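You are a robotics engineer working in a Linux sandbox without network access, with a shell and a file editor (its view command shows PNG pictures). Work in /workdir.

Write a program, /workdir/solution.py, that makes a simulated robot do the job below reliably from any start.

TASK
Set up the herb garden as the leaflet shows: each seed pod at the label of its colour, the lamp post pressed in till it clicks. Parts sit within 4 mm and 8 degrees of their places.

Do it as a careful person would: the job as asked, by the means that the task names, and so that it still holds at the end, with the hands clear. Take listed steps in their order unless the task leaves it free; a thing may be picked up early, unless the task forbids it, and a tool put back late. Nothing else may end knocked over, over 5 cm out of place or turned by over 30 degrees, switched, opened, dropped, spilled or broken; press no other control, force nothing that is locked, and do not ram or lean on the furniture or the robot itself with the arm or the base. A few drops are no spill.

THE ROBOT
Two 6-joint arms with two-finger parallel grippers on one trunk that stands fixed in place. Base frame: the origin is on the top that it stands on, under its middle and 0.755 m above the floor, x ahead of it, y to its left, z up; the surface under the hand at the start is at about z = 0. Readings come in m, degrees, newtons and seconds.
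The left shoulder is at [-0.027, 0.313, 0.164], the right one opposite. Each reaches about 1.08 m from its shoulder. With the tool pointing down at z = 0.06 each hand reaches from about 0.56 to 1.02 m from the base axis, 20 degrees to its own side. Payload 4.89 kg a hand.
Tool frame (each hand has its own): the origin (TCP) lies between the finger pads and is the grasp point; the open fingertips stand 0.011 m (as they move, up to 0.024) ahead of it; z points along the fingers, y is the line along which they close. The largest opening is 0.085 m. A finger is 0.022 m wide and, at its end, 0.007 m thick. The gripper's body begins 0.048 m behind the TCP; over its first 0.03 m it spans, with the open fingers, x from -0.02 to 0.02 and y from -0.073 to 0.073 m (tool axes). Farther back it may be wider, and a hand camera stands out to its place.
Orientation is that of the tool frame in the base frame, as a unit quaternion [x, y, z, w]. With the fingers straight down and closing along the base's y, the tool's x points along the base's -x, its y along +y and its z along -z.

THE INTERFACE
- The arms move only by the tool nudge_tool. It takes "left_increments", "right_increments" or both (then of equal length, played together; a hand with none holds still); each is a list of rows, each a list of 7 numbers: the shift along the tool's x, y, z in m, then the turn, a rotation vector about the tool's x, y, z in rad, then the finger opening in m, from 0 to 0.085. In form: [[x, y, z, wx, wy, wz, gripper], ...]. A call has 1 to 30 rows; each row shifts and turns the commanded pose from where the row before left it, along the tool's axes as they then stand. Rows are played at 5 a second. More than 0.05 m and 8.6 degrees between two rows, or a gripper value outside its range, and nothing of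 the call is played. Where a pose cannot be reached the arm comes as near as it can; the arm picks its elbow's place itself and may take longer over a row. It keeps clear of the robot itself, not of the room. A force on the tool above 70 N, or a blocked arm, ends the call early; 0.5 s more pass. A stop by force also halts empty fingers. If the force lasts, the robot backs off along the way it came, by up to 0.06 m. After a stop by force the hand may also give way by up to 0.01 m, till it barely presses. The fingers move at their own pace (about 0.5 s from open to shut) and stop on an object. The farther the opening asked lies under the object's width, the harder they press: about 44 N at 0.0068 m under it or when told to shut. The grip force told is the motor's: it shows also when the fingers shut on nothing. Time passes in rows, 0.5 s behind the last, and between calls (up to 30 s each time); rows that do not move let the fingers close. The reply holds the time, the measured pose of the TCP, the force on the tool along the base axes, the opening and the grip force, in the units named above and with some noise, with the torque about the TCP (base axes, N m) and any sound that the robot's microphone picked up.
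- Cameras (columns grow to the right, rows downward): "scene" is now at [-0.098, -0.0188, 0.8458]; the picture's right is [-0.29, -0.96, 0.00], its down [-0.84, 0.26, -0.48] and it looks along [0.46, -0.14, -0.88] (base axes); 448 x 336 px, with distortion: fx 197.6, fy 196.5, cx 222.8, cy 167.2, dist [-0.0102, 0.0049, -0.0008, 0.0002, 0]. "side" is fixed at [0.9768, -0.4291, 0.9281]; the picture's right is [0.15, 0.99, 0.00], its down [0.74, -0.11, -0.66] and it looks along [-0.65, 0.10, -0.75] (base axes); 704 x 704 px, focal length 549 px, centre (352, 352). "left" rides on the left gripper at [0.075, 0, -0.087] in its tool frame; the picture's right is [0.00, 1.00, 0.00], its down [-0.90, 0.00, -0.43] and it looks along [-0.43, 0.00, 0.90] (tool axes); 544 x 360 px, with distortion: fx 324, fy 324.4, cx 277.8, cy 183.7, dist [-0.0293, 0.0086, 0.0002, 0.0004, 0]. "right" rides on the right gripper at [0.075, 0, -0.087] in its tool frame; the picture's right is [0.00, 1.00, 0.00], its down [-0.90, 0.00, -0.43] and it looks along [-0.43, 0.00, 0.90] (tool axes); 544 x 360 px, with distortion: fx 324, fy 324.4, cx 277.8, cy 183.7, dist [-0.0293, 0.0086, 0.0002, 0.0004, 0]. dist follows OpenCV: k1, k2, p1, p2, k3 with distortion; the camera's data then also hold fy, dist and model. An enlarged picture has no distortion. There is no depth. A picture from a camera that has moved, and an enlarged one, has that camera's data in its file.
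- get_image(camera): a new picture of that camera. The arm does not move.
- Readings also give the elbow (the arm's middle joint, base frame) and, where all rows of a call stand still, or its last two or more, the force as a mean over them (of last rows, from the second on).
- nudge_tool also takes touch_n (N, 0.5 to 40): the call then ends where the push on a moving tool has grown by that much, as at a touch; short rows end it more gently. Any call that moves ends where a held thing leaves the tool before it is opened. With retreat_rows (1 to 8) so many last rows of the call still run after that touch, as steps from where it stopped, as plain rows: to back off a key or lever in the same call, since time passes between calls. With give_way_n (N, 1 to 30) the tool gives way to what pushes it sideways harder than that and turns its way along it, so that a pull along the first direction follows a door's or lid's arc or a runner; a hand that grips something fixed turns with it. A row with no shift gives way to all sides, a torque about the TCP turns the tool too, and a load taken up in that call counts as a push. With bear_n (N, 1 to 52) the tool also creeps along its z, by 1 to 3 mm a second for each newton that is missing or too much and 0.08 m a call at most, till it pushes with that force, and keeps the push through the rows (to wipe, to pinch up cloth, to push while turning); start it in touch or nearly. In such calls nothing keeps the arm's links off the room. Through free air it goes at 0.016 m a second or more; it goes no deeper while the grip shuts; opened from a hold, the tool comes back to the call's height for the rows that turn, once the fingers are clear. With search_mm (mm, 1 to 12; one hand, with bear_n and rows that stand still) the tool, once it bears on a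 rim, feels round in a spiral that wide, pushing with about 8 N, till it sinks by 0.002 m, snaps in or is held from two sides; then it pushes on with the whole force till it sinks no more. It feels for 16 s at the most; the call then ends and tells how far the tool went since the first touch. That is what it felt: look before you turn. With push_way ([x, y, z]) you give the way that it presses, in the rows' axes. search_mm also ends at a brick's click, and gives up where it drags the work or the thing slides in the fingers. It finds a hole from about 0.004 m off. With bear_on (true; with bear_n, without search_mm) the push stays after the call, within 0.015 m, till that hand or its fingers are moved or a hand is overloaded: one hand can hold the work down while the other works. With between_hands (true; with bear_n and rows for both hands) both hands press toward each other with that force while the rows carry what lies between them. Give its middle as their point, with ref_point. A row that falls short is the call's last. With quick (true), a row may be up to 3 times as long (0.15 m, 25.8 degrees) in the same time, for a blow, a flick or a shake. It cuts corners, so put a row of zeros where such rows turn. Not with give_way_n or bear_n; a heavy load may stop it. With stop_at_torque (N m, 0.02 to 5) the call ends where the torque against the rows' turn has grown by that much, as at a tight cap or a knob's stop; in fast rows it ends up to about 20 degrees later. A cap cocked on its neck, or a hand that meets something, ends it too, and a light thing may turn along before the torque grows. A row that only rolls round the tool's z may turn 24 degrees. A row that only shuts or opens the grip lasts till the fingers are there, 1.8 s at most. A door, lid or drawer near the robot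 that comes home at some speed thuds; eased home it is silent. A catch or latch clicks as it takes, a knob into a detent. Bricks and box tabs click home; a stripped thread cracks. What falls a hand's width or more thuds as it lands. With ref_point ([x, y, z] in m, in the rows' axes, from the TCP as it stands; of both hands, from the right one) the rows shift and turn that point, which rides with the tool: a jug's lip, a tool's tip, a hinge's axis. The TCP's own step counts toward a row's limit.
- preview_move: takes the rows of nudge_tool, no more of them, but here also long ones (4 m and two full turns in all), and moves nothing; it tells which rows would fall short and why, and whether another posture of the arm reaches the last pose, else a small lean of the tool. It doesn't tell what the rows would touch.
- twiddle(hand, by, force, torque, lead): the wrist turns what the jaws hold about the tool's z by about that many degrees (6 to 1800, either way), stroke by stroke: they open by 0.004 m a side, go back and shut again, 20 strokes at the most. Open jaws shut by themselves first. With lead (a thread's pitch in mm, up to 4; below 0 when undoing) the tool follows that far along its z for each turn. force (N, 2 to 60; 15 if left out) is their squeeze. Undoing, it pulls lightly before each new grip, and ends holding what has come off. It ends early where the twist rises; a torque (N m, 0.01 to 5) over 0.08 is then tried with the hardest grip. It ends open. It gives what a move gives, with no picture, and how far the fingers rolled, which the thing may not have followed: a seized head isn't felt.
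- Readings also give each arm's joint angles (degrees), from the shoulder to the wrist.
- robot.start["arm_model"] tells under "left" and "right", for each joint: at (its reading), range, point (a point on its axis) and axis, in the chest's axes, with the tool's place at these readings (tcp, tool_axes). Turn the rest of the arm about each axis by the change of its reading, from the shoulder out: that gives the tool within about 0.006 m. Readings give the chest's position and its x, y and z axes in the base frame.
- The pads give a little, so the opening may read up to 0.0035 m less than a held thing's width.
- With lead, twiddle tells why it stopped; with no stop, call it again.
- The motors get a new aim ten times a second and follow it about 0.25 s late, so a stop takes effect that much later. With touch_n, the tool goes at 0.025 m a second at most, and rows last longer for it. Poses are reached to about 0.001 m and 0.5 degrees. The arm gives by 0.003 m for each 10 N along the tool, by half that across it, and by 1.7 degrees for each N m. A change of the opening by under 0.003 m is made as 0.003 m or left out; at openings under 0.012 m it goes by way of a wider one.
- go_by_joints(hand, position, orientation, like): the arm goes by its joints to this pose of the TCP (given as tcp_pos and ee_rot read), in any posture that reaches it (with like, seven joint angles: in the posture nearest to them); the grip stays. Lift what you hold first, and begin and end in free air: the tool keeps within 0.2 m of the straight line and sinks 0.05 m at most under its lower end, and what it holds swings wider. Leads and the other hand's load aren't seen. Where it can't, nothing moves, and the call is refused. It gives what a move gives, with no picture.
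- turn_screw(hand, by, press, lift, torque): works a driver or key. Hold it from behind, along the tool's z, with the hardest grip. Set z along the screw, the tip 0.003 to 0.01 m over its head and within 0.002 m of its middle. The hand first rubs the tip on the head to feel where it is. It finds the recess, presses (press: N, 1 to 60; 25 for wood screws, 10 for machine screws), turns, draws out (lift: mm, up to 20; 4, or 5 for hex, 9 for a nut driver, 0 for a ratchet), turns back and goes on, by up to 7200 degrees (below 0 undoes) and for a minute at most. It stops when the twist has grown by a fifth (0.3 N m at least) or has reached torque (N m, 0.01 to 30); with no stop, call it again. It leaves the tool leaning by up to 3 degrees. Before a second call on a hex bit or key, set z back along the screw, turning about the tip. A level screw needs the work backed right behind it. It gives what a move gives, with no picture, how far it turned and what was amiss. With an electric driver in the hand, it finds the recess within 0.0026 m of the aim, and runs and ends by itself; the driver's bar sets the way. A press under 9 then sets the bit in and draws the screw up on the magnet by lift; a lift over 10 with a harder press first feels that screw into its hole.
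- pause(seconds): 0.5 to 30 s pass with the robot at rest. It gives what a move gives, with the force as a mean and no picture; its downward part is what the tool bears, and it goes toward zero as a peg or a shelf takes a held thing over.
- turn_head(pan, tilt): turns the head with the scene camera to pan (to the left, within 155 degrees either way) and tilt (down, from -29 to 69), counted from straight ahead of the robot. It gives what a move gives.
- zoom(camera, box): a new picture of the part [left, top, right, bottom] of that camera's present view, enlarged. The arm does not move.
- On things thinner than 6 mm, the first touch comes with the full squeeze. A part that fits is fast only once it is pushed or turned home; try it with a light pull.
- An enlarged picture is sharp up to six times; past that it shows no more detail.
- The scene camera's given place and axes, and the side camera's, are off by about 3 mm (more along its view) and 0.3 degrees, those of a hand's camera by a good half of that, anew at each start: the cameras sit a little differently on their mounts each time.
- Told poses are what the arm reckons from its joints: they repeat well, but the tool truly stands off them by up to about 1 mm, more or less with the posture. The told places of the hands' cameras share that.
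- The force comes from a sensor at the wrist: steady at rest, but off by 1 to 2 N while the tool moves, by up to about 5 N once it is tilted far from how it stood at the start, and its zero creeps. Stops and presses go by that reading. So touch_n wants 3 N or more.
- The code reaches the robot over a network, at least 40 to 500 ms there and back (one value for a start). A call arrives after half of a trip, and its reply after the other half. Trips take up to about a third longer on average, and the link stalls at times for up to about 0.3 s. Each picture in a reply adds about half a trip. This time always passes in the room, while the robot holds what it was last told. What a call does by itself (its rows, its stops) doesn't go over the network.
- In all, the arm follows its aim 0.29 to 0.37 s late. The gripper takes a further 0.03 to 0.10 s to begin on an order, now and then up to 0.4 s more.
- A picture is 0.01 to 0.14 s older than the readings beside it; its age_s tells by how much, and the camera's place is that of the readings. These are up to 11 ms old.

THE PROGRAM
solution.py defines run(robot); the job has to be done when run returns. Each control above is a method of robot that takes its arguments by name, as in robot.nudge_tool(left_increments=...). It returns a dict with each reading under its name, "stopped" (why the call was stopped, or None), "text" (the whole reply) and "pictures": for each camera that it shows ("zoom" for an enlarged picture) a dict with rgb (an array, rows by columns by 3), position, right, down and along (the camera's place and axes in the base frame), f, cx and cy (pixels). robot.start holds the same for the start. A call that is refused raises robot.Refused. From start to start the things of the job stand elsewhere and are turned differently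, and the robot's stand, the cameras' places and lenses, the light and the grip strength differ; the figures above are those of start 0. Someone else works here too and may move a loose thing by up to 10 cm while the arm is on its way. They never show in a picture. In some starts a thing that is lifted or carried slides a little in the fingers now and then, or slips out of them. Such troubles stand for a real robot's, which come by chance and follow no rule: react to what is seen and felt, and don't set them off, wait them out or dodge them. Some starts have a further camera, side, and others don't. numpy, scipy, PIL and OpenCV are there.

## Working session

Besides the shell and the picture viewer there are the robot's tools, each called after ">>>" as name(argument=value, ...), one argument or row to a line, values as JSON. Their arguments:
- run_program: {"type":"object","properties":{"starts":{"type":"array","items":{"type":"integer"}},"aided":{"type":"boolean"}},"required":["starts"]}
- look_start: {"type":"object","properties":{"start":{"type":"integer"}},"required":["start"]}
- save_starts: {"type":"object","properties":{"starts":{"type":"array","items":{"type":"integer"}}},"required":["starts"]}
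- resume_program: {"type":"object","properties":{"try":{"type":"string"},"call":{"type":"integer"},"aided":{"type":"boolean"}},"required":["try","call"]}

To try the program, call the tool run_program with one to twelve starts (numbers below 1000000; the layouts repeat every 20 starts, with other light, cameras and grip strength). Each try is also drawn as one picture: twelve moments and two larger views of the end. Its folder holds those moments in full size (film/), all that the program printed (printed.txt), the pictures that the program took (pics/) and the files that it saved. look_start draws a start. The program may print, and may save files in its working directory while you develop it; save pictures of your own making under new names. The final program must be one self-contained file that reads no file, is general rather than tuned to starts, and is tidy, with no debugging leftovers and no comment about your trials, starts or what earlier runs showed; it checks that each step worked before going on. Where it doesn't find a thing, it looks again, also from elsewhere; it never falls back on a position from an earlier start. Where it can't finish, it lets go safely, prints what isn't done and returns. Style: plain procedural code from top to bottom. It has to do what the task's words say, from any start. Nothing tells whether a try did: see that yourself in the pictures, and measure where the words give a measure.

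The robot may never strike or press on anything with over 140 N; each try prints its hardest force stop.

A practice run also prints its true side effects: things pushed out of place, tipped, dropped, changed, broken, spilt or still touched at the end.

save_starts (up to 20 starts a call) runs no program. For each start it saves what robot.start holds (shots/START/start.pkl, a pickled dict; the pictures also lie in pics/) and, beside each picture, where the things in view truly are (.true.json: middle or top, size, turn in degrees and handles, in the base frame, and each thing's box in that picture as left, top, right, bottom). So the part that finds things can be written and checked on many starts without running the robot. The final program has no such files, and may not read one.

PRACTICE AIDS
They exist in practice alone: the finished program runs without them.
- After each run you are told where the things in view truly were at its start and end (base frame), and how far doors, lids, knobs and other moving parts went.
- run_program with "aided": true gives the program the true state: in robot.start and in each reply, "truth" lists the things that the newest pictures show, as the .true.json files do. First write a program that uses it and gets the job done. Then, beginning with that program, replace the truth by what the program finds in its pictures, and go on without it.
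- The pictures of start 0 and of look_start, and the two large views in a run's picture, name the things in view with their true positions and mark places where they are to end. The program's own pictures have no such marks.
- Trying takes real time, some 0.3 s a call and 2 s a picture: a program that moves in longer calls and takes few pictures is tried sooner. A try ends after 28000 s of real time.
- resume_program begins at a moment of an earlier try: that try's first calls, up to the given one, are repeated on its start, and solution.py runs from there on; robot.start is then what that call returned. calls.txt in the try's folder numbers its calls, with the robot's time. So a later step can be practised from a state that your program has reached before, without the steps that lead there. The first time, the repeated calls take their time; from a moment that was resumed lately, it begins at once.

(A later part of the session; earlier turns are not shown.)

```bash
cd /workdir && cat src/a_vision.py
```

```text
"""Set up the herb garden as the leaflet shows.

Lengths are in mm, angles in degrees, and poses are 4 x 4 matrices in the base frame. Parts are found
by matching the edges of their shapes in the hand cameras' pictures.
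"""
import collections
import functools
import itertools
import re

import cv2
import numpy as np
from scipy.spatial.transform import Rotation


# ---------------------------------------------------------------- poses

def pose(point=(0, 0, 0), yaw=0, pitch=0, roll=0):
    result = np.eye(4)
    result[:3, :3] = Rotation.from_euler("ZYX", [yaw, pitch, roll], degrees=True).as_matrix()
    result[:3, 3] = point
    return result


def twist(step):
    """The pose for a shift (first three numbers) and a rotation vector (last three)."""
    result = pose(step[:3])
    result[:3, :3] = Rotation.from_rotvec(step[3:], degrees=True).as_matrix()
    return result


def untwist(frame):
    return np.r_[frame[:3, 3], Rotation.from_matrix(frame[:3, :3]).as_rotvec(degrees=True)]


def inverse(frame):
    return np.linalg.inv(frame)


def carried(frame, points):
    return np.asarray(points, float) @ frame[:3, :3].T + frame[:3, 3]


def shifted(frame, by):
    result = frame.copy()
    result[:3, 3] += by
    return result


def raised(frame, by):
    return shifted(frame, (0, 0, by))


def yaw_of(frame):
    return np.degrees(np.arctan2(frame[1, 0], frame[0, 0]))


def tilt_of(frame):
    return np.degrees(np.arccos(np.clip(frame[2, 2], -1, 1)))


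def wrapped(angle):
    return (angle + 180) % 360 - 180


def apart(one, other):
    """The level distance between two poses."""
    return np.linalg.norm(one[:2, 3] - other[:2, 3])


# ---------------------------------------------------------------- shapes

def line(start, end, pitch):
    """Points along a straight edge, each followed by the edge's direction."""
    start, span = np.array(start, float), np.subtract(end, start)
    count = max(3, int(np.linalg.norm(span) / pitch))
    points = start + (np.arange(count)[:, None] + 0.5) / count * span
    return np.c_[points, np.tile(span / np.linalg.norm(span), (count, 1))]


def ring(radius, z, pitch, x=0, y=0):
    angle = np.linspace(0, 2 * np.pi, max(12, int(2 * np.pi * radius / pitch)), endpoint=False)
    cos, sin = np.cos(angle), np.sin(angle)
    return np.c_[x + radius * cos, y + radius * sin, z + 0 * cos, -sin, cos, 0 * cos]


def rectangle(x0, x1, y0, y1, z, pitch, corner=0.5):
    return np.vstack([line((x0 + corner, y, z), (x1 - corner, y, z), pitch) for y in (y0, y1)]
                     + [line((x, y0 + corner, z), (x, y1 - corner, z), pitch) for x in (x0, x1)])


def box_edges(x0, x1, y0, y1, z0, z1, pitch):
    return np.vstack([rectangle(x0, x1, y0, y1, z, pitch) for z in (z0, z1)]
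                     + [line((x, y, z0), (x, y, z1), pitch) for x in (x0, x1) for y in (y0, y1)])


def tube_edges(outer_x, outer_y, inner_x, inner_y, z, pitch, x=0, y=0):
    return np.vstack([rectangle(x - half_x, x + half_x, y - half_y, y + half_y, z, pitch, corner=1)
                      for half_x, half_y in ((outer_x, outer_y), (inner_x, inner_y))])


def tube_walls(outer_x, outer_y, inner_x, inner_y, z0, z1):
    return [(-outer_x, outer_x, -outer_y, -inner_y, z0, z1), (-outer_x, outer_x, inner_y, outer_y, z0, z1),
            (-outer_x, -inner_x, -outer_y, outer_y, z0, z1), (inner_x, outer_x, -outer_y, outer_y, z0, z1)]


def box(x0, x1, y0, y1, z0, z1):
    """A convex solid: one row (outward normal, distance from the origin) for each face."""
    return np.tile(np.c_[np.vstack([np.eye(3), -np.eye(3)]), [x1, y1, z1, -x0, -y0, -z0]], (3, 1))


def cone(r0, z0, r1, z1):
    angle = np.arange(16) * np.pi / 8
    slope = (r1 - r0) / (z1 - z0)
    sides = np.c_[np.cos(angle), np.sin(angle), np.full(16, -slope), np.full(16, 0.98 * (r0 - slope * z0))]
    return np.vstack([sides / np.hypot(1, slope), [0, 0, 1, z1], [0, 0, -1, -z0]])


def shape(edges, boxes=(), cones=(), flanks=None, **facts):
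    """A part: its sharp edges, the solids that fill it, and the round flanks that show an outline."""
    return dict(edges=np.vstack(edges), solids=np.array([box(*b) for b in boxes] + [cone(*c) for c in cones]),
                flanks=cones if flanks is None else flanks, **facts)


def solids_at(solids, frame):
    normals = solids[..., :3] @ frame[:3, :3].T
    return np.concatenate([normals, solids[..., 3:] + normals @ frame[:3, 3:]], -1)


HOLES = [(x, 17.8) for x in (-112, -56, 0, 56, 112)]
GAUGE_HOLE = (84, -13.2)
SOCKET = (0, 74)
PEN = (-95, -12)
NOTHING = np.zeros((0, 18, 4))

# Each part's origin is under its middle (the lamp's is under its sleeve); its x runs along the tank.
# "size" is its radius seen from above, "period" the turn after which it looks the same (0 if round).
SHAPES = {
    "tank": shape(
        [rectangle(-150.2, 150.2, -60.15, 60.15, 74.5, 6, corner=8),
         rectangle(-146.1, 146.1, -56.1, 56.1, 74.5, 14, corner=4),
         rectangle(-149.3, 149.3, -59.3, 59.3, 0.3, 10, corner=8),
         tube_edges(12.25, 10.25, 8.3, 6.3, 60, 2.5, *SOCKET), tube_edges(24.1, 19.1, 20.6, 15.6, 15.8, 9, *PEN)],
        [*tube_walls(149.8, 59.8, 146.1, 56.1, 0, 74.5), (-12.2, 12.2, 59, 84.2, 10, 60)],
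        size=162, height=76, period=360),
    "pen": shape(
        [tube_edges(23.8, 19, 20.9, 15.6, z, 1.5) for z in (7.8, 15.8)], tube_walls(23.8, 19, 20.9, 15.6, 7.8, 15.8),
        size=30, height=16, period=180),
    "socket": shape(
        [tube_edges(12.25, 10.25, 8.35, 6.4, 60, 1)], [(-12.2, 12.2, -10.2, 10.2, 10, 60)],
        size=16, height=60, period=180),
    "circulator": shape(
        [rectangle(-20, 20, -15, 15, 1.2, 2.5, corner=1), rectangle(-19.75, 19.75, -14.6, 14.6, 27.6, 2.5, corner=1),
         ring(5, 36.8, 2), ring(5, 28, 2)]
        + [line((x, y, 1), (x, y, 27), 2.5) for x in (-19.65, 19.65) for y in (-14.65, 14.65)],
        [(-19.7, 19.7, -14.7, 14.7, 1, 27.6)], [(5, 27.6, 5, 37)], size=25, height=38, period=180),
    "deck": shape(
        [rectangle(-150.2, 150.2, -60.1, 60.1, 11, 6, corner=3), rectangle(-150.2, 150.2, -60.1, 60.1, 6, 18, corner=3),
         ring(6.7, 11, 1.2, *GAUGE_HOLE)]
        + [ring(17, 11, 3.5, *hole) for hole in HOLES]
        + [line((x + side, -52, 26), (x + side, -40, 26), 3) for x, _ in HOLES for side in (-22.9, 22.9)],
        [(-143.7, 143.7, -53.7, 53.7, 0, 6), (-150.2, 150.2, -60.1, 60.1, 6, 11), (-137, 137, -55, -37, 11, 26)],
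        size=162, height=26, period=360),
    "gauge": shape(
        [ring(7, 65, 1.2), ring(9.5, 50, 1.5), ring(6.1, 0.3, 1.2), ring(9.4, 61.4, 3)],
        cones=[(6.12, 0, 6.12, 50), (9.5, 50, 9.5, 61.4), (9.5, 61.4, 7, 65)], size=10, height=65, period=0),
    "basket": shape(
        [ring(17.4, 47, 3), ring(14.5, 47, 3), ring(21.4, 37, 3), ring(21.4, 34, 3), ring(11.7, 0, 3)],
        cones=[(11.7, 0, 16.5, 34), (21.4, 34, 21.4, 37), (17.4, 37, 17.4, 47)], size=22, height=47, period=0),
    "pod": shape(
        [ring(11.55, 56, 2), ring(4, 56, 1.5), ring(12.4, 33.5, 2), ring(8.55, 0, 2)],
        cones=[(8.55, 0, 12.2, 33.5), (12.4, 33.5, 12.4, 55)], size=13, height=56, period=0),
    "dome": shape(
        [ring(17.95, 31.85, 2), ring(21.2, 0.3, 3.5)], flanks=[(21.2, 0, 20.9, 24)],
        cones=[(21.2, 0, 20.9, 24), (20.9, 24, 18, 32), (18, 32, 6, 36)], size=21, height=36, period=0),
    "post": shape(
        [rectangle(-8, 8, -6, 6, z, 1.5) for z in (0, 190)]
        + [line((x, y, 0), (x, y, 190), 6) for x in (-7.9, 7.9) for y in (-5.9, 5.9)],
        [(-8, 8, -6, 6, 0, 190)], size=10, height=190, period=180),
    "lamp": shape(
        [rectangle(-134.4, 134.4, -73.1, -37.4, z, 7, corner=3) for z in (25.2, 32.2)]
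        + [rectangle(-11.4, 11.4, -9.4, 9.4, 0, 1.5), line((-10, 9.5, 33.5), (10, 9.5, 33.5), 1.5)]
        + [line((x, -36, 33.5), (x, 7, 33.5), 2.5) for x in (-11.35, 11.35)]
        + [line((x, y, 0), (x, y, 22), 2.5) for x in (-11.4, 11.4) for y in (-9.4, 9.4)],
        [(-134.4, 134.4, -73.1, -37.4, 25.2, 32.2), (-11.35, 11.35, -38, 9.5, 22, 33.5), (-11.4, 11.4, -9.4, 9.4, 0, 22)],
        size=154, height=34, period=360),
}


def is_small(kind):
    return max(SHAPES[kind]["size"], SHAPES[kind]["height"]) < 100


def middle_of(kind, frame):
    return carried(frame, (0, 0, SHAPES[kind]["height"] / 2))


@functools.lru_cache
def bulk(kind):
    """Points on a part's edges and all through it. The tank counts as full."""
    part = SHAPES[kind]
    points = np.vstack([part["edges"][:, :3], (0, 0, 0), (0, 0, part["height"])])
    axes = [np.linspace(low, high, int((high - low) / 9) + 2) for low, high in zip(points.min(0), points.max(0))]
    mesh = np.array(list(itertools.product(*axes)))
    return np.vstack([points, mesh[abs(mesh[:, 1]) < 61 if kind == "tank" else gaps(mesh, part["solids"]).min(1) < 0.5]])


def gaps(points, solids):
    """How far each point lies outside each solid."""
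    heights = (points @ solids[..., :3].reshape(-1, 3).T).reshape(len(points), *solids.shape[:2])
    return (heights - solids[..., 3]).max(2)


def fingertip(width):
    """How far the fingertips stand ahead of the TCP at this opening."""
    return np.sqrt(57.5 ** 2 - (width / 2 - 5.7) ** 2) - 33


def finger_boxes(width):
    """Pads, fingers and links at this opening, as boxes in the tool frame."""
    half, tip = width / 2, fingertip(width)
    boxes = [(-11, 11, half, half + 7, tip - 38, tip), (-8, 8, half + 7, half + 13, tip - 38, tip - 6),
             (-14, 14, half, half + 32, tip - 58, tip - 39)]
    return boxes + [(x0, x1, -y1, -y0, z0, z1) for x0, x1, y0, y1, z0, z1 in boxes]


# ---------------------------------------------------------------- matching shapes in pictures

def make_view(shot, mount, fingers):
    """A picture with its camera's pose, its colour gradients and the fingers that stand in it."""
    told = pose(1000 * np.asarray(shot["position"]))
    told[:3, :3] = Rotation.from_matrix(np.c_[shot["right"], shot["down"], shot["along"]]).as_matrix()
    smooth = cv2.GaussianBlur(shot["rgb"].astype(np.float32), (0, 0), 0.8)
    du, dv = (cv2.Sobel(smooth, cv2.CV_32F, *order) / 8 for order in ((1, 0), (0, 1)))
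    tensor = np.dstack([(du * du - dv * dv).sum(2), 2 * (du * dv).sum(2), (du * du + dv * dv).sum(2)])
    return dict(told=told, eye=told @ mount, f=shot["f"], centre=np.array([shot["cx"], shot["cy"]]) - 0.5,
                smooth=smooth, tensor=tensor, grain=max(1.0, np.sqrt(np.percentile(tensor[..., 2], 30))),
                fingers=fingers, responses={})


def project(view, points):
    local = carried(inverse(view["eye"]), points)
    return view["centre"] + view["f"] * local[..., :2] / np.maximum(local[..., 2:], 1)


def on_level(view, pixels, height):
    """Where the rays through these pixels meet a level plane."""
    rays = np.c_[(pixels - view["centre"]) / view["f"], np.ones(len(pixels))] @ view["eye"][:3, :3].T
    return view["eye"][:3, 3] + rays * (height - view["eye"][2, 3]) / np.minimum(rays[:, 2:], -0.3)


def changes(view, earlier):
    """The view with only those edges that lie where it differs from an earlier one from the same place."""
    now, marks, differences = view["smooth"], np.float32([(0, 0), (500, 0), (0, 300), (500, 300)]), []
    warp = cv2.getPerspectiveTransform(np.float32(project(earlier, on_level(view, marks, 30))), marks)
    for matrix in (warp, np.eye(3)):
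        then = cv2.warpPerspective(earlier["smooth"], matrix, now.shape[1::-1], borderMode=cv2.BORDER_REPLICATE)
        then = np.minimum(then * np.median((now + 1) / (then + 1), axis=(0, 1)), 255)
        differences.append(np.maximum(cv2.erode(then, None) - now, now - cv2.dilate(then, None)).max(2))
    changed = cv2.dilate(cv2.erode(np.uint8(np.minimum(*differences) > 10), None), None, iterations=7)
    return dict(view, tensor=view["tensor"] * changed[..., None], responses={})


def inside(view, pixels, margin=3):
    return ((pixels > margin) & (pixels < np.array(view["smooth"].shape[1::-1]) - 1 - margin)).all(-1)


def sample(image, pixels):
    pixels = np.float32(pixels)
    return cv2.remap(image, pixels[..., 0], pixels[..., 1], cv2.INTER_LINEAR, borderMode=cv2.BORDER_REPLICATE)


def hidden(points, eye, solids, margin):
    """Which points lie behind any of the solids, these being grown by the margin."""
    at_eye = solids[..., :3] @ eye - solids[..., 3] - margin
    change = (points @ solids[..., :3].reshape(-1, 3).T).reshape(len(points), *solids.shape[:2])
    change -= solids[..., :3] @ eye
    share = -at_eye / np.where(abs(change) < 1e-9, 1e-9, change)
    entry = np.where(change < 0, share, 0).max(2)
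    leave = np.minimum(np.where(change >= 0, share, 1).min(2), 1)
    return (entry < leave).any(1)


def outline(view, kind, frame, others=NOTHING):
    """The edge points of a part that the camera would see, and their directions."""
    part = SHAPES[kind]
    eye = carried(inverse(frame), view["eye"][:3, 3])
    edges = [part["edges"]]
    for r0, z0, r1, z1 in part["flanks"]:
        cosine = (r0 + (r1 - r0) / (z1 - z0) * (eye[2] - z0)) / max(np.hypot(*eye[:2]), 1e-6)
        if abs(cosine) < 0.9 and z1 - z0 > 5:
            for angle in np.arctan2(eye[1], eye[0]) + np.arccos(cosine) * np.array([1, -1]):
                cos, sin = np.cos(angle), np.sin(angle)
                edges.append(line((r0 * cos, r0 * sin, z0), (r1 * cos, r1 * sin, z1), 2.5))
    edges = np.vstack(edges)
    sight = edges[:, :3] - eye
    keep = abs((sight * edges[:, 3:]).sum(1)) < 0.985 * np.linalg.norm(sight, axis=1)
    # The dome is clear, and the lamp's edges are so round that only its outline is sharp.
    if kind != "dome":
        keep &= ~hidden(edges[:, :3] + sight * (kind == "lamp"), eye, part["solids"], -0.4)
    points = carried(frame, edges[keep, :3])
    keep_too = ~hidden(points, view["eye"][:3, 3], others, -0.3)
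    return points[keep_too], edges[keep, 3:][keep_too] @ frame[:3, :3].T


def across(view, points, directions):
    """The pixels of edge points, and the unit normals of the edges there."""
    pixels = project(view, points)
    along = project(view, points + 0.1 * directions) - pixels
    along /= np.linalg.norm(along, axis=1, keepdims=True) + 1e-12
    return pixels, np.c_[-along[:, 1], along[:, 0]]


def nearest_edges(view, kind, frame, reach, others):
    """For each visible edge point of the part: the normal in the picture, how many pixels along it
    a like edge lies (within reach, in mm), whether there is one, and the pixels per mm there."""
    points, directions = outline(view, kind, frame, others)
    pixels, normals = across(view, points, directions)
    keep = inside(view, pixels) & ~hidden(points, view["eye"][:3, 3], view["fingers"], 0.7)
    points, pixels, normals = points[keep], pixels[keep], normals[keep]
    if len(points) == 0:
        return points, normals, np.zeros(0), np.zeros(0, bool), np.zeros(0)
    scale = view["f"] / carried(inverse(view["eye"]), points)[:, 2]
    span = np.clip(reach * scale, 1.5, 20)[:, None]
    steps = np.arange(-np.ceil(span.max()) - 0.5, span.max() + 1, 0.5)
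    tensor = sample(view["tensor"], pixels[:, None] + steps[:, None] * normals[:, None])
    double = np.c_[normals[:, 0] ** 2 - normals[:, 1] ** 2, 2 * normals[:, 0] * normals[:, 1]]
    power = np.sqrt(np.maximum((tensor[..., :2] * double[:, None]).sum(2), 0))
    before, here, after = power[:, :-2], power[:, 1:-1], power[:, 2:]
    peak = ((here >= before) & (here > after) & (here > 2 * view["grain"]) & (abs(steps[1:-1]) <= span)
            & (here ** 2 > 0.7 * tensor[:, 1:-1, 2]))
    merit = peak * here / (here + 6 * view["grain"]) * np.exp(-(steps[1:-1] / span) ** 2)
    best = np.arange(len(points)), merit.argmax(1)
    bend = np.minimum(before[best] - 2 * here[best] + after[best], -1e-6)
    offsets = steps[1:-1][best[1]] + np.clip(0.25 * (before[best] - after[best]) / bend, -0.3, 0.3)
    return points, normals, offsets, peak[best], scale


def leverage(view, points, normals, pivot):
    """How many pixels edge points move along their normals for each mm and degree of a twist at the pivot."""
    local = carried(inverse(view["eye"]), points)
    depth = local[:, 2:]
    push = view["f"] / depth * np.c_[normals, -(normals * local[:, :2]).sum(1, keepdims=True) / depth]
    push = push @ view["eye"][:3, :3].T @ pivot[:3, :3]
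    return np.c_[push, np.radians(np.cross(carried(inverse(pivot), points), push))]


def solve(rows, offsets, found, tolerance, so_far, spread):
    """A robust least-squares step that keeps the sum of all steps within about the spread."""
    weights, step = found * 1.0, np.zeros(len(spread))
    for _ in range(4):
        weighted = rows.T * weights
        step = np.linalg.solve(weighted @ rows + np.diag(spread ** -2.0), weighted @ offsets - so_far / spread ** 2)
        weights = found / (1 + ((offsets - rows @ step) / tolerance) ** 2)
    return step


def confirmed(view, kind, frame, others):
    """For each edge point of the part that the view should show: whether it does, and the outward normal there."""
    points, normals, offsets, found, scale = nearest_edges(view, kind, frame, 0.6, others)
    outward = np.sign(((project(view, points) - project(view, middle_of(kind, frame))) * normals).sum(1, keepdims=True))
    return found & (abs(offsets) < np.maximum(0.8, 0.5 * scale)), outward * normals


def all_round(view, kind, frame, others):
    """The share of the part's edges that is confirmed on the side where that is least."""
    shown, normals = confirmed(view, kind, frame, others)
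    weights = np.maximum(normals @ ring(1, 0, 1)[:, :2].T - 0.5, 0)
    return (shown @ weights / (weights.sum(0) + 1)).min()


def fit(views, kind, frame, spread, reach=2.0, others=NOTHING, pivot=None, least=0.35):
    """Refine a part's pose in one or more views. The spread says how far it may shift along and turn about the
    pivot's axes. Returns the pose and the share of its visible edges (at least so many of all) that is confirmed."""
    pivot = pose(middle_of(kind, frame)) if pivot is None else pivot
    spread, total, moved = np.array(spread, float), np.zeros(6), frame
    for span in (reach, 0.7 * reach, 0.5 * reach, 0.8, 0.5):
        matches = [(view, *nearest_edges(view, kind, moved, span, others)) for view in views]
        columns = zip(*[(leverage(view, points, normals, pivot), *rest) for view, points, normals, *rest in matches])
        rows, offsets, found, scale = (np.concatenate(column) for column in columns)
        if found.sum() < 12:
            return frame, 0.0
        total += solve(rows, offsets, found, np.maximum(0.4, 0.35 * span * scale), total, spread)
        moved = pivot @ twist(total) @ inverse(pivot) @ frame
    shown = np.concatenate([confirmed(view, kind, moved, others)[0] for view in views])
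    return moved, shown.sum() / max(len(shown), least * len(views) * len(SHAPES[kind]["edges"]))


def responses(view, blur):
    """For eight edge directions: how clearly such an edge lies within so many pixels of each pixel."""
    if blur not in view["responses"]:
        tensor = view["tensor"]
        soft = tensor[..., :2] / (tensor[..., 2:] + (3 * view["grain"]) ** 2)
        kernel = cv2.getStructuringElement(cv2.MORPH_ELLIPSE, (2 * blur + 1, 2 * blur + 1))
        maps = np.array([cv2.dilate(np.maximum(soft @ np.float32([np.cos(a), np.sin(a)]), 0) ** 2, kernel)
                         for a in np.arange(8) * np.pi / 4])
        maps -= 0.6 * maps.mean(0)
        maps[:, [0, -1]] = maps[:, :, [0, -1]] = 0
        view["responses"][blur] = maps
    return view["responses"][blur]


def votes(view, kind, frame, shifts, pitch, others):
    """How well the picture agrees with the part at this pose under each of the shifts."""
    points, directions = outline(view, kind, frame, others)
    if len(points) < 12:
        return np.zeros(len(shifts))
    every, camera = -(-len(points) // 90), inverse(view["eye"])
    points, directions = points[::every], directions[::every]
    normals = across(view, points, directions)[1]
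    bins = np.round(np.arctan2(normals[:, 1], normals[:, 0]) / (np.pi / 8)).astype(int) % 8
    depth = max(50, carried(camera, middle_of(kind, frame))[2])
    maps = responses(view, int(np.clip(round(0.5 * pitch * view["f"] / depth), 1, 8)))
    x, y, z = (np.float32(carried(camera, points))[None] + np.float32(shifts @ camera[:3, :3].T)[:, None]).T
    zoom = np.float32(view["f"]) / np.maximum(z, 1)
    u = np.clip(x * zoom + np.float32(view["centre"][0] + 0.5), 0, maps.shape[2] - 1).astype(np.int32)
    v = np.clip(y * zoom + np.float32(view["centre"][1] + 0.5), 0, maps.shape[1] - 1).astype(np.int32)
    return maps[bins[:, None], v, u].mean(0)


def sweep(views, kind, frames, shifts, pitch, others=NOTHING):
    """Try the part at each of the frames under each of the shifts. Yields distinct poses, the best first."""
    part, ranked = SHAPES[kind], []
    for frame in frames:
        scores = sum(votes(view, kind, frame, shifts, pitch, others) for view in views)
        for _ in range(4):
            best = scores.argmax()
            ranked += [(scores[best], shifted(frame, shifts[best]))] * bool(scores[best] > 0)
            scores[np.linalg.norm(shifts - shifts[best], axis=1) < 3 * pitch] = 0
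    marks, given = [(0, 0, 0), (0, 0, part["height"]), (part["size"] if part["period"] else 0, 0, 0)], np.zeros((0, 3, 3))
    for _, frame in sorted(ranked, key=lambda entry: -entry[0]):
        if (abs(given - carried(frame, marks)).max((1, 2)) > 2.5 * pitch).all():
            given = np.concatenate([given, [carried(frame, marks)]])
            yield frame


def leading(count, items):
    return list(itertools.islice(items, count))


def grid(half, pitch, first=(1, 0, 0), second=(0, 1, 0)):
    steps = np.arange(-(half // pitch), half // pitch + 1) * pitch
    return np.array([a * np.array(first) + b * np.array(second) for a in steps for b in steps], float)


def scan(view, kind, rest, near=None):
    """The places for parts of a kind that rest like this, turned any way, the likeliest first: in all the picture,
    or only near the given points."""
    part, upright = SHAPES[kind], tilt_of(rest) < 1
    length = part["size"] if upright else max(part["size"], part["height"] / 2)
    pitch, tile = (8, 240) if length > 100 else (5, 150) if length > 50 else (3, 90)
    period = part["period"] if upright else 360
    yaws = np.linspace(0, period, int(period / np.degrees(1.2 * pitch / length)) or 1, endpoint=False)
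    edges = np.argwhere(view["tensor"][..., 2] > (2 * view["grain"]) ** 2)[:, ::-1]
    tiles = tile * np.unique(np.round(on_level(view, edges, middle_of(kind, rest)[2])[:, :2] / tile), axis=0)
    frames = [pose((*middle, 0), yaw) @ rest for middle in tiles for yaw in yaws
              if near is None or np.linalg.norm(near[:, :2] - middle, axis=1).min() < 0.75 * tile]
    return sweep([view], kind, frames, grid(tile / 2, pitch), pitch)
```

```bash
cd /workdir && cat src/b_motion.py; cat dev/debug.py; cat dev/sab.py; cat dev/show2.py
```

```text
# ---------------------------------------------------------------- arms and cameras

SIDES = {"left": 1, "right": -1}
WRIST_BACK, WRIST_LINK, WRIST_ASIDE, WRIST_RADIUS = 242, 100, 134, 62
WIDE = 85
# At this height the empty hand crosses over everything.
HIGH = 285
NOMINAL_CAMERA = pose((75, 0, -87)) @ pose(pitch=-25.59) @ pose(yaw=90)
state = {}


class Unfinished(Exception):
    """The job cannot go on."""


def begin(robot):
    start = robot.start
    if RESUME: state.update(robot=robot, reading=robot.pause(seconds=0.5)); return  # dbg
    state.update(robot=robot, reading=start, lens=start["pictures"], mount={hand: np.eye(4) for hand in SIDES},
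                 opening={hand: WIDE for hand in SIDES}, loose={hand: [] for hand in SIDES},
                 spots={hand: [] for hand in SIDES}, calibrated=[], busy=None, clicked=False,
                 placed={"tank": dict(kind="tank", offset=pose()), "pen": dict(kind="pen", offset=pose((*PEN, 0))),
                         "socket": dict(kind="socket", offset=pose((*SOCKET, 0)))})
    state["aim"] = {hand: measured(hand) for hand in SIDES}
    state["base"] = {hand: 1000 * np.add(start["arm_model"][hand]["point"][0], start["chest position"])[:2]
                     for hand in SIDES}


def measured(hand):
    result = pose(1000 * np.array(state["reading"][hand + "_tcp_pos"]))
    result[:3, :3] = Rotation.from_quat(state["reading"][hand + "_ee_rot"]).as_matrix()
    return result


def width_of(hand):
    return 1000 * state["reading"][hand + "_width"]


def tool(point, yaw=0, lean=0):
    """A hand that points down. With a lean it tips about its closing line, the wrist away from the camera."""
    return pose(point, yaw, lean) @ np.diag([-1.0, 1, -1, 1])


def from_base(hand, frame):
    return carried(frame, (0, 0, -WRIST_BACK))[:2] - state["base"][hand]


def arm_bearing(hand, frame):
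    x, y = from_base(hand, frame)
    return np.degrees(np.arctan2(y, x) + SIDES[hand] * np.arcsin(min(1, WRIST_ASIDE / np.hypot(x, y))))


def wrist_turn(hand, frame):
    """How far the last joint stands from the middle of its range."""
    return wrapped(np.degrees(np.arctan2(-frame[0, 1], frame[1, 1])) - arm_bearing(hand, frame))


def arm_normal(hand, frame):
    bearing = np.radians(arm_bearing(hand, frame))
    return np.array([-np.sin(bearing), np.cos(bearing), 0])


def wrist_joints(hand, frame):
    """The middles of the wrist's three housings."""
    normal, centre = arm_normal(hand, frame), carried(frame, (0, 0, -WRIST_BACK))
    back = np.cross(normal, frame[:3, 2])
    first = centre + WRIST_LINK * back / np.linalg.norm(back)
    return np.array([centre, first, first + SIDES[hand] * WRIST_ASIDE * normal])


def between(hand, first, last, stride, turn):
    """Poses from the first to the last: round the arm's base, and turning the way that the last joint allows."""
    spin = wrist_turn(hand, last) + arm_bearing(hand, last) - wrist_turn(hand, first) - arm_bearing(hand, first)
    tip = np.r_[0, 0, 0, untwist(inverse(pose(yaw=spin) @ first) @ last)[3:]]
    near, far = (complex(*from_base(hand, frame)) for frame in (first, last))
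    count = max(1, int(np.ceil(max(abs(spin) / turn, np.linalg.norm((last - first)[:3, 3]) / stride))))
    while True:
        path = [first]
        for share in np.arange(1, count + 1) / count:
            onward = pose(yaw=share * spin) @ first @ twist(share * tip)
            wrist = near * (far / near) ** share
            onward[:2, 3] += (wrist.real, wrist.imag) - from_base(hand, onward)
            onward[2, 3] = first[2, 3] + share * (last[2, 3] - first[2, 3])
            path.append(onward)
        steps = np.array([untwist(inverse(one) @ other) for one, other in zip(path, path[1:])])
        if (np.linalg.norm(steps.reshape(-1, 2, 3), axis=2) <= (stride, turn)).all():
            return path, steps
        count += 1 + count // 10


def rows_through(hand, targets, stride, turn=8.0, rest=1):
    rows, opening = [], state["opening"][hand] / 1000
    for first, last in zip([state["aim"][hand], *targets], targets):
        steps = np.vstack([between(hand, first, last, stride, turn)[1], np.zeros((rest, 6))])
        rows += np.c_[steps[:, :3] / 1000, np.radians(steps[:, 3:]), np.full(len(steps), opening)].tolist()
    return rows


def play(hand, rows, **options):
    """Play rows, and draw the pose that is taken to be commanded toward the measured one.
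    Returns whether all rows ran without a stop."""
    done = True
    for first in range(0, len(rows), 30):
        try:
            reading = state["robot"].nudge_tool(**{hand + "_increments": rows[first:first + 30]}, **options)
            state.update(reading=reading, clicked=state["clicked"] or bool(re.search("heard:.*(snap|click)", reading["text"])))
            done = not reading["stopped"] and "out of reach" not in reading["text"]
        except state["robot"].Refused:
            done = False
        if not done:
            break
    shift, turn = untwist(inverse(state["aim"][hand]) @ measured(hand)).reshape(2, 3)
    state["aim"][hand] = state["aim"][hand] @ twist(np.r_[shift * (0.6 if done and np.linalg.norm(shift) < 1.5 else 1),
                                                          turn * (0.3 if np.linalg.norm(turn) < 0.8 else 1)])
    return done


def move(hand, *targets, opening=None, stride=40, **options):
    """Move through the targets, by so many mm a row. Returns whether the hand got there."""
    if opening is not None:
        state["opening"][hand] = opening
    rows = rows_through(hand, targets, stride)
    state["aim"][hand] = targets[-1]
    return play(hand, rows, **options)


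def set_fingers(hand, opening):
    state["opening"][hand] = opening
    play(hand, [[0.0] * 6 + [opening / 1000]] * 3)


def reachable(hand, targets):
    rows = rows_through(hand, targets, 130, turn=45, rest=0)
    try:
        return "every row is in reach" in state["robot"].preview_move(**{hand + "_increments": rows})["text"]
    except state["robot"].Refused:
        return False


def camera_of(hand):
    return measured(hand) @ NOMINAL_CAMERA @ state["mount"][hand]


def look(hand, points=None, margin=25):
    """A view from the hand's camera: all of it, or enlarged round the given points."""
    lens = state["lens"][hand]
    size = np.array(lens["rgb"].shape[1::-1], float)
    middle, half = size / 2, size / 2
    if points is not None:
        pixels = project(dict(eye=camera_of(hand), f=lens["f"], centre=np.array([lens["cx"], lens["cy"]])), points)
        low, high = pixels.min(0) - margin, pixels.max(0) + margin
        half = size / 2 * np.clip(((high - low) / size).max(), 0.2, 1)
        middle = np.clip((low + high) / 2, half, size - half)
    window = [int(round(value)) for value in (*(middle - half), *(middle + half))]
    shot = state["robot"].zoom(camera=hand, box=window)["pictures"]["zoom"]
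    fingers = solids_at(np.array([box(*b) for b in finger_boxes(width_of(hand))]), measured(hand))
    return make_view(shot, state["mount"][hand], fingers)


def viewing(point, distance, yaw, lean=25.59):
    """The hand's pose at which its camera looks at the point from that far. By default it looks straight down."""
    camera = tool((0, 0, 0), yaw, lean) @ NOMINAL_CAMERA
    return tool(np.array(point) - distance * camera[:3, 2] - camera[:3, 3], yaw, lean)


def in_reach(hand, frame):
    return (255 < np.linalg.norm(from_base(hand, frame)) < 800 and abs(wrist_turn(hand, frame)) < 165
            and abs(arm_normal(hand, frame) @ frame[:3, 2]) < 0.85)


def turn_between(hand, one, other):
    return abs(wrist_turn(hand, one) + arm_bearing(hand, one) - wrist_turn(hand, other) - arm_bearing(hand, other))


def way_over(start, end, height=HIGH):
    """The poses of a way that rises to the height, crosses and comes down."""
    if apart(start, end) < 12 and np.linalg.norm(untwist(inverse(start) @ end)[3:]) < 10:
        return [end]
    return ([raised(start, height - start[2, 3])] * bool(start[2, 3] < height - 1)
            + [raised(end, height - end[2, 3])] * bool(end[2, 3] < height - 1) + [end])


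def travel(hand, end, opening, height=HIGH):
    return move(hand, *way_over(state["aim"][hand], end, height), opening=opening)


def park(hand):
    x, y = state["base"][hand] + ((270, 140) if hand == "left" else (140, -500))
    travel(hand, tool((x, y, 350)), WIDE, 330)


def stand_over(hand, point, distance, yaws, lean=25.59):
    """Bring the camera to look at the point, with the first of these turns of the hand that the arm reaches."""
    for slant in (lean, lean + 12, lean - 12):
        for yaw in yaws:
            target = viewing(point, distance, yaw, slant)
            way = way_over(state["aim"][hand], target)
            if in_reach(hand, target) and reachable(hand, way) and move(hand, *way, opening=WIDE):
                return True
    return False


def near_turns(hand, yaw=None):
    """Turns of the hand all round, beginning with the given or the present one."""
    if yaw is None:
        yaw = np.degrees(np.arctan2(-state["aim"][hand][0, 1], state["aim"][hand][1, 1]))
    return [yaw + step for step in sorted(range(-150, 181, 30), key=abs)]


# ---- debug hooks (dev only)
import pickle, time
np.set_printoptions(precision=2, suppress=True, linewidth=200)
LOG = []; VIEWS = []; LINES = []; _print = print
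def print(*a): LINES.append(' '.join(map(str, a)))
_make_view, _fit, _play, _run = make_view, fit, play, run
def make_view(shot, mount, fingers):
    v = _make_view(shot, mount, fingers); v['id'] = len(VIEWS)
    VIEWS.append(dict(mount=mount, fingers=fingers, told=v['told'], f=shot['f'], cx=shot['cx'], reading={k: x for k, x in state['reading'].items() if k not in ('pictures', 'text', 'arm_model')}))
    return v
def fit(view, kind, frame, spread, reach=2.0, others=NOTHING, pivot=None, least=0.35):
    r = _fit(view, kind, frame, spread, reach, others, pivot, least)
    LOG.append(dict(view=view[-1]['id'], views=[v['id'] for v in view], kind=kind, guess=frame, result=r[0], q=r[1], others=others, spread=spread, reach=reach, pivot=pivot))
    return r
def play(hand, rows, **options):
    ok = _play(hand, rows, **options); r = state['reading']
    extra = [l for l in r['text'].split('\n') if not l.startswith(('stops so far', 'left_', 'right_', 'chest', 'head pan', 'time_s', 'left joints', 'right joints', 'truth'))]
    if extra: print('    [%s t=%.0f]' % (hand, r['time_s']), np.array(r[hand + '_tcp_pos']) * 1000, r[hand + '_wrist_force'], ' | '.join(extra).replace("; the commanded pose now lies on the row's line, as far along as the tool got", '').replace('the force on the tool changed by as much as was asked', 'TOUCH')[:330])
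    return ok
def dbg(*a): print('  .', *[np.round(x, 2) if isinstance(x, (float, np.ndarray, np.floating)) else x for x in a], '(v%d t%.0f)' % (len(VIEWS) - 1, state['reading']['time_s']))
RESUME = None
def checkpoint(name, **more):
    d = {k: v for k, v in state.items() if k not in ('robot', 'reading')}; d['more'] = more
    d['lens'] = {h: dict(rgb=np.zeros(state['lens'][h]['rgb'].shape[:2] + (0,)), f=state['lens'][h]['f'], cx=state['lens'][h]['cx'], cy=state['lens'][h]['cy']) for h in SIDES}
    d['loose'] = {h: [dict(p, overview=None, views=[]) for p in state['loose'][h]] for h in SIDES}
    if state['in order']: d['in order'] = [dict(eye=v['eye'], f=v['f'], centre=v['centre'], smooth=cv2.imencode('.jpg', np.uint8(v['smooth']), [cv2.IMWRITE_JPEG_QUALITY, 97])[1]) for v in state['in order']]
    pickle.dump(d, open('cp_%s.pkl' % name.replace(' ', ''), 'wb')); print('  CP', name, 't=%.1f' % state['reading']['time_s'])
def restore():
    if RESUME:
        import base64; state.update({'in order': None}); state.update(pickle.loads(base64.b64decode(RESUME)))
        for v in state['in order'] or []: v['smooth'] = np.float32(cv2.imdecode(v['smooth'], 1))
def run(robot):
    try: _run(robot)
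    finally:
        pickle.dump((VIEWS, LOG), open('log.pkl', 'wb'))
        open('log.txt', 'w').write('\n'.join(LINES) + '\n'); _print(LINES[-1][:90], '| cpu', round(time.process_time()), 'views', len(VIEWS))
if 'sabotage' not in globals():
    def sabotage(hand, part, grip, way): return False


# ---- induced drops (dev only)
import random
DROPPED = set(); DROP = dict(circulator=1, deck=1, gauge=1, basket=.7, pod=.7, dome=.6, post=1, lamp=1)
def sabotage(hand, part, grip, way):
    name = steps_left()[0]["name"]
    if name in DROPPED: return False
    DROPPED.add(name)
    if random.random() > DROP[part["kind"]]: return False
    rows = rows_through(hand, way, 22)
    n = min(len(rows) - 3, random.randint(4, 20))
    rows = rows[:n + 2]
    state["opening"][hand] = grip["width"] + 4
    for r in rows[n:]: r[6] = state["opening"][hand] / 1000
    play(hand, rows)
    print('  SABOTAGE', n, measured(hand)[:3, 3])
    return True
# show2.py cols scale RUN:view[:raw] ... 
from off import *
ims=[]; sc=float(sys.argv[2]); cache={}
for a in sys.argv[3:]:
    r,i,*raw=a.split(':'); i=int(i)
    if r not in cache: cache[r]=load_run(r)
    view,V,L=cache[r]; v=view(i); best={}
    for e in L:
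        if e['view']==i%len(V) and (e['kind'] not in best or e['q']>=best[e['kind']]['q']-0.03): best[e['kind']]=e
    im=overlay(v,[] if raw else [(k,e['result'],'%s%.2f'%(k[:2],e['q']),e['others']) for k,e in best.items()],sc=sc); cv2.putText(im,'%s v%d t%.0f'%(r,i%len(V),v['reading']['time_s']),(2,14),0,0.5,(0,255,255),1); ims.append(im)
cv2.imwrite('/workdir/tmp/a.png',mont(ims,int(sys.argv[1])))
```

View /workdir/runs/024_start55/film.png

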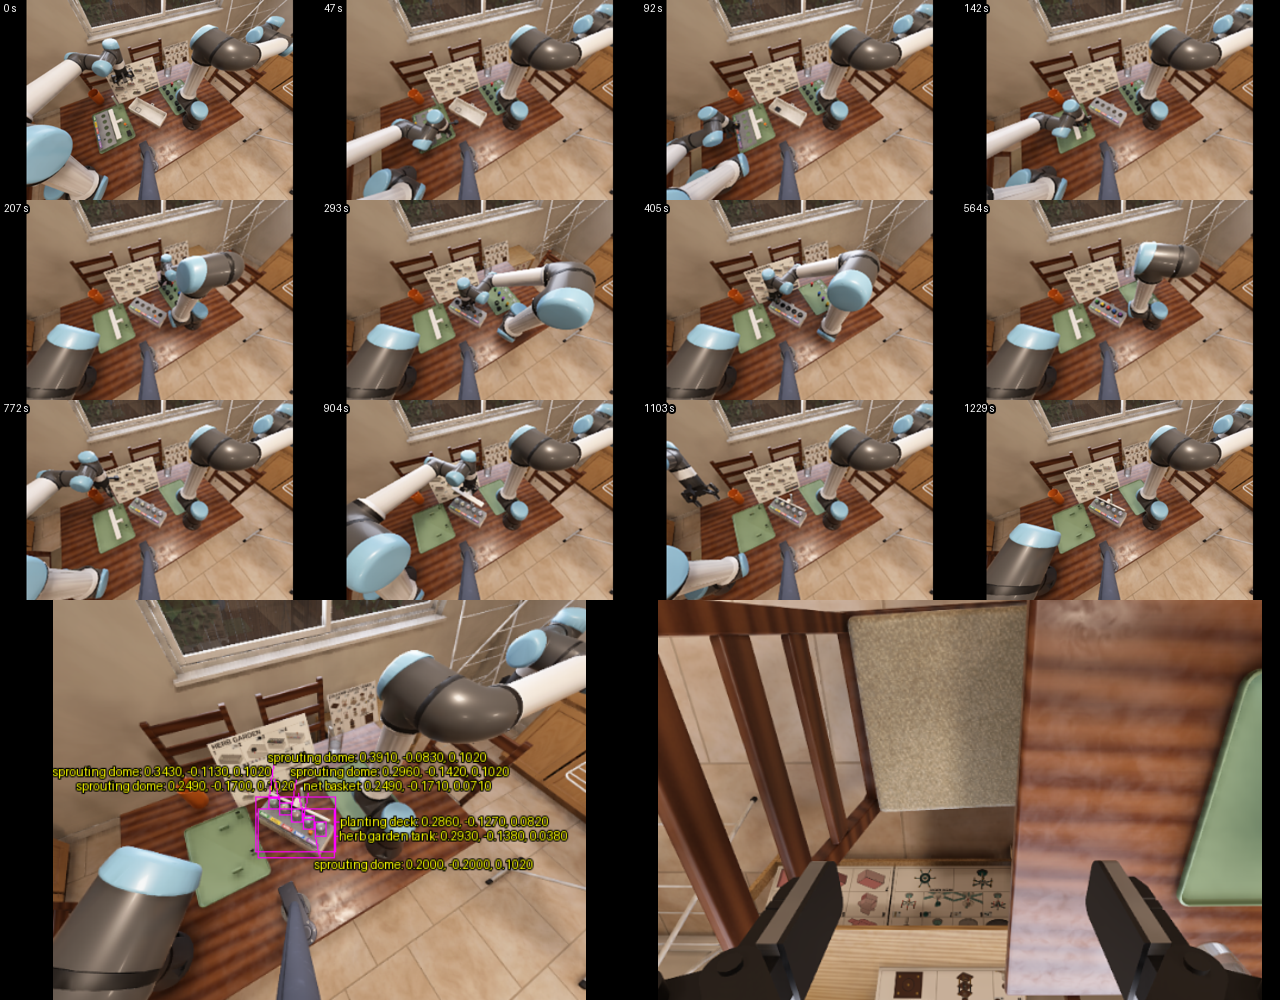

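```bash
cd /workdir/dev && python3 show2.py 3 1.15 024_start55:110 024_start55:111 024_start55:112 024_start55:122 024_start55:123 024_start55:124 024_start55:125 024_start55:126 024_start55:136; sed -n 268,282p ../runs/024_start55/log.txt | cut -c1-200
```

```text
  . sight deck [ 0.32  1.33 -0.04  0.01  0.02 -0.23] 0.98 (v107 t762)
  . seen lam(326,87)0.95 pos(451,66)0.52 (v108 t765)
  . plan post at [450.52  66.21   5.56] cost -12.24 depth 15.0 tilts 0.06 0.0 turns 121.55 86.02 refused 0 (v108 t765)
  . hover post [450.32  67.33   3.7 ] moved [ 1.13  0.11 -1.85 -0.01  0.02 -2.85] 0.72 (v109 t772)
  . grip 12.0 39.7 [-0.59  0.14 -0.21 -0.03 -0.32 -0.01] [-0.9, -0.1, 1.2] (v109 t779)
  . way [ 53. 103. 128.] (v109 t779)
  . in hand [ 0.12 -0.    0.12 -0.1  -0.31 -0.  ] 0.3 (v110 t786)
  . sight socket [ 0.41 -0.53  0.    0.    0.    0.08] 0.97 (v110 t786)
  . in hand [ 0.18  0.26 -0.04 -0.02 -0.23  0.04] 0.28 (v111 t789)
  . sight socket [-0.03 -0.22  0.01  0.    0.    0.36] 0.96 (v111 t789)
  CP overpost t=789.2
  .   at 36 [ 0.03  0.83 35.89  0.02 -0.07  0.04] [-0.3, -0.2, 0.1] (v111 t794)
  .   at 4 [ 0.05  0.07  3.99 -0.13 -0.15  0.04] [-0.7, 0.0, 0.2] (v111 t796)
    [left t=798] [ 324.9 -191.3  190.9] [-0.2, -0.2, 0.9] stopped in row 5 (left hand): TOUCH
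  .   at -3 [-0.44  0.64  1.09  0.02 -0.07  0.04] [-0.2, -0.2, 0.9] (v111 t798)
```

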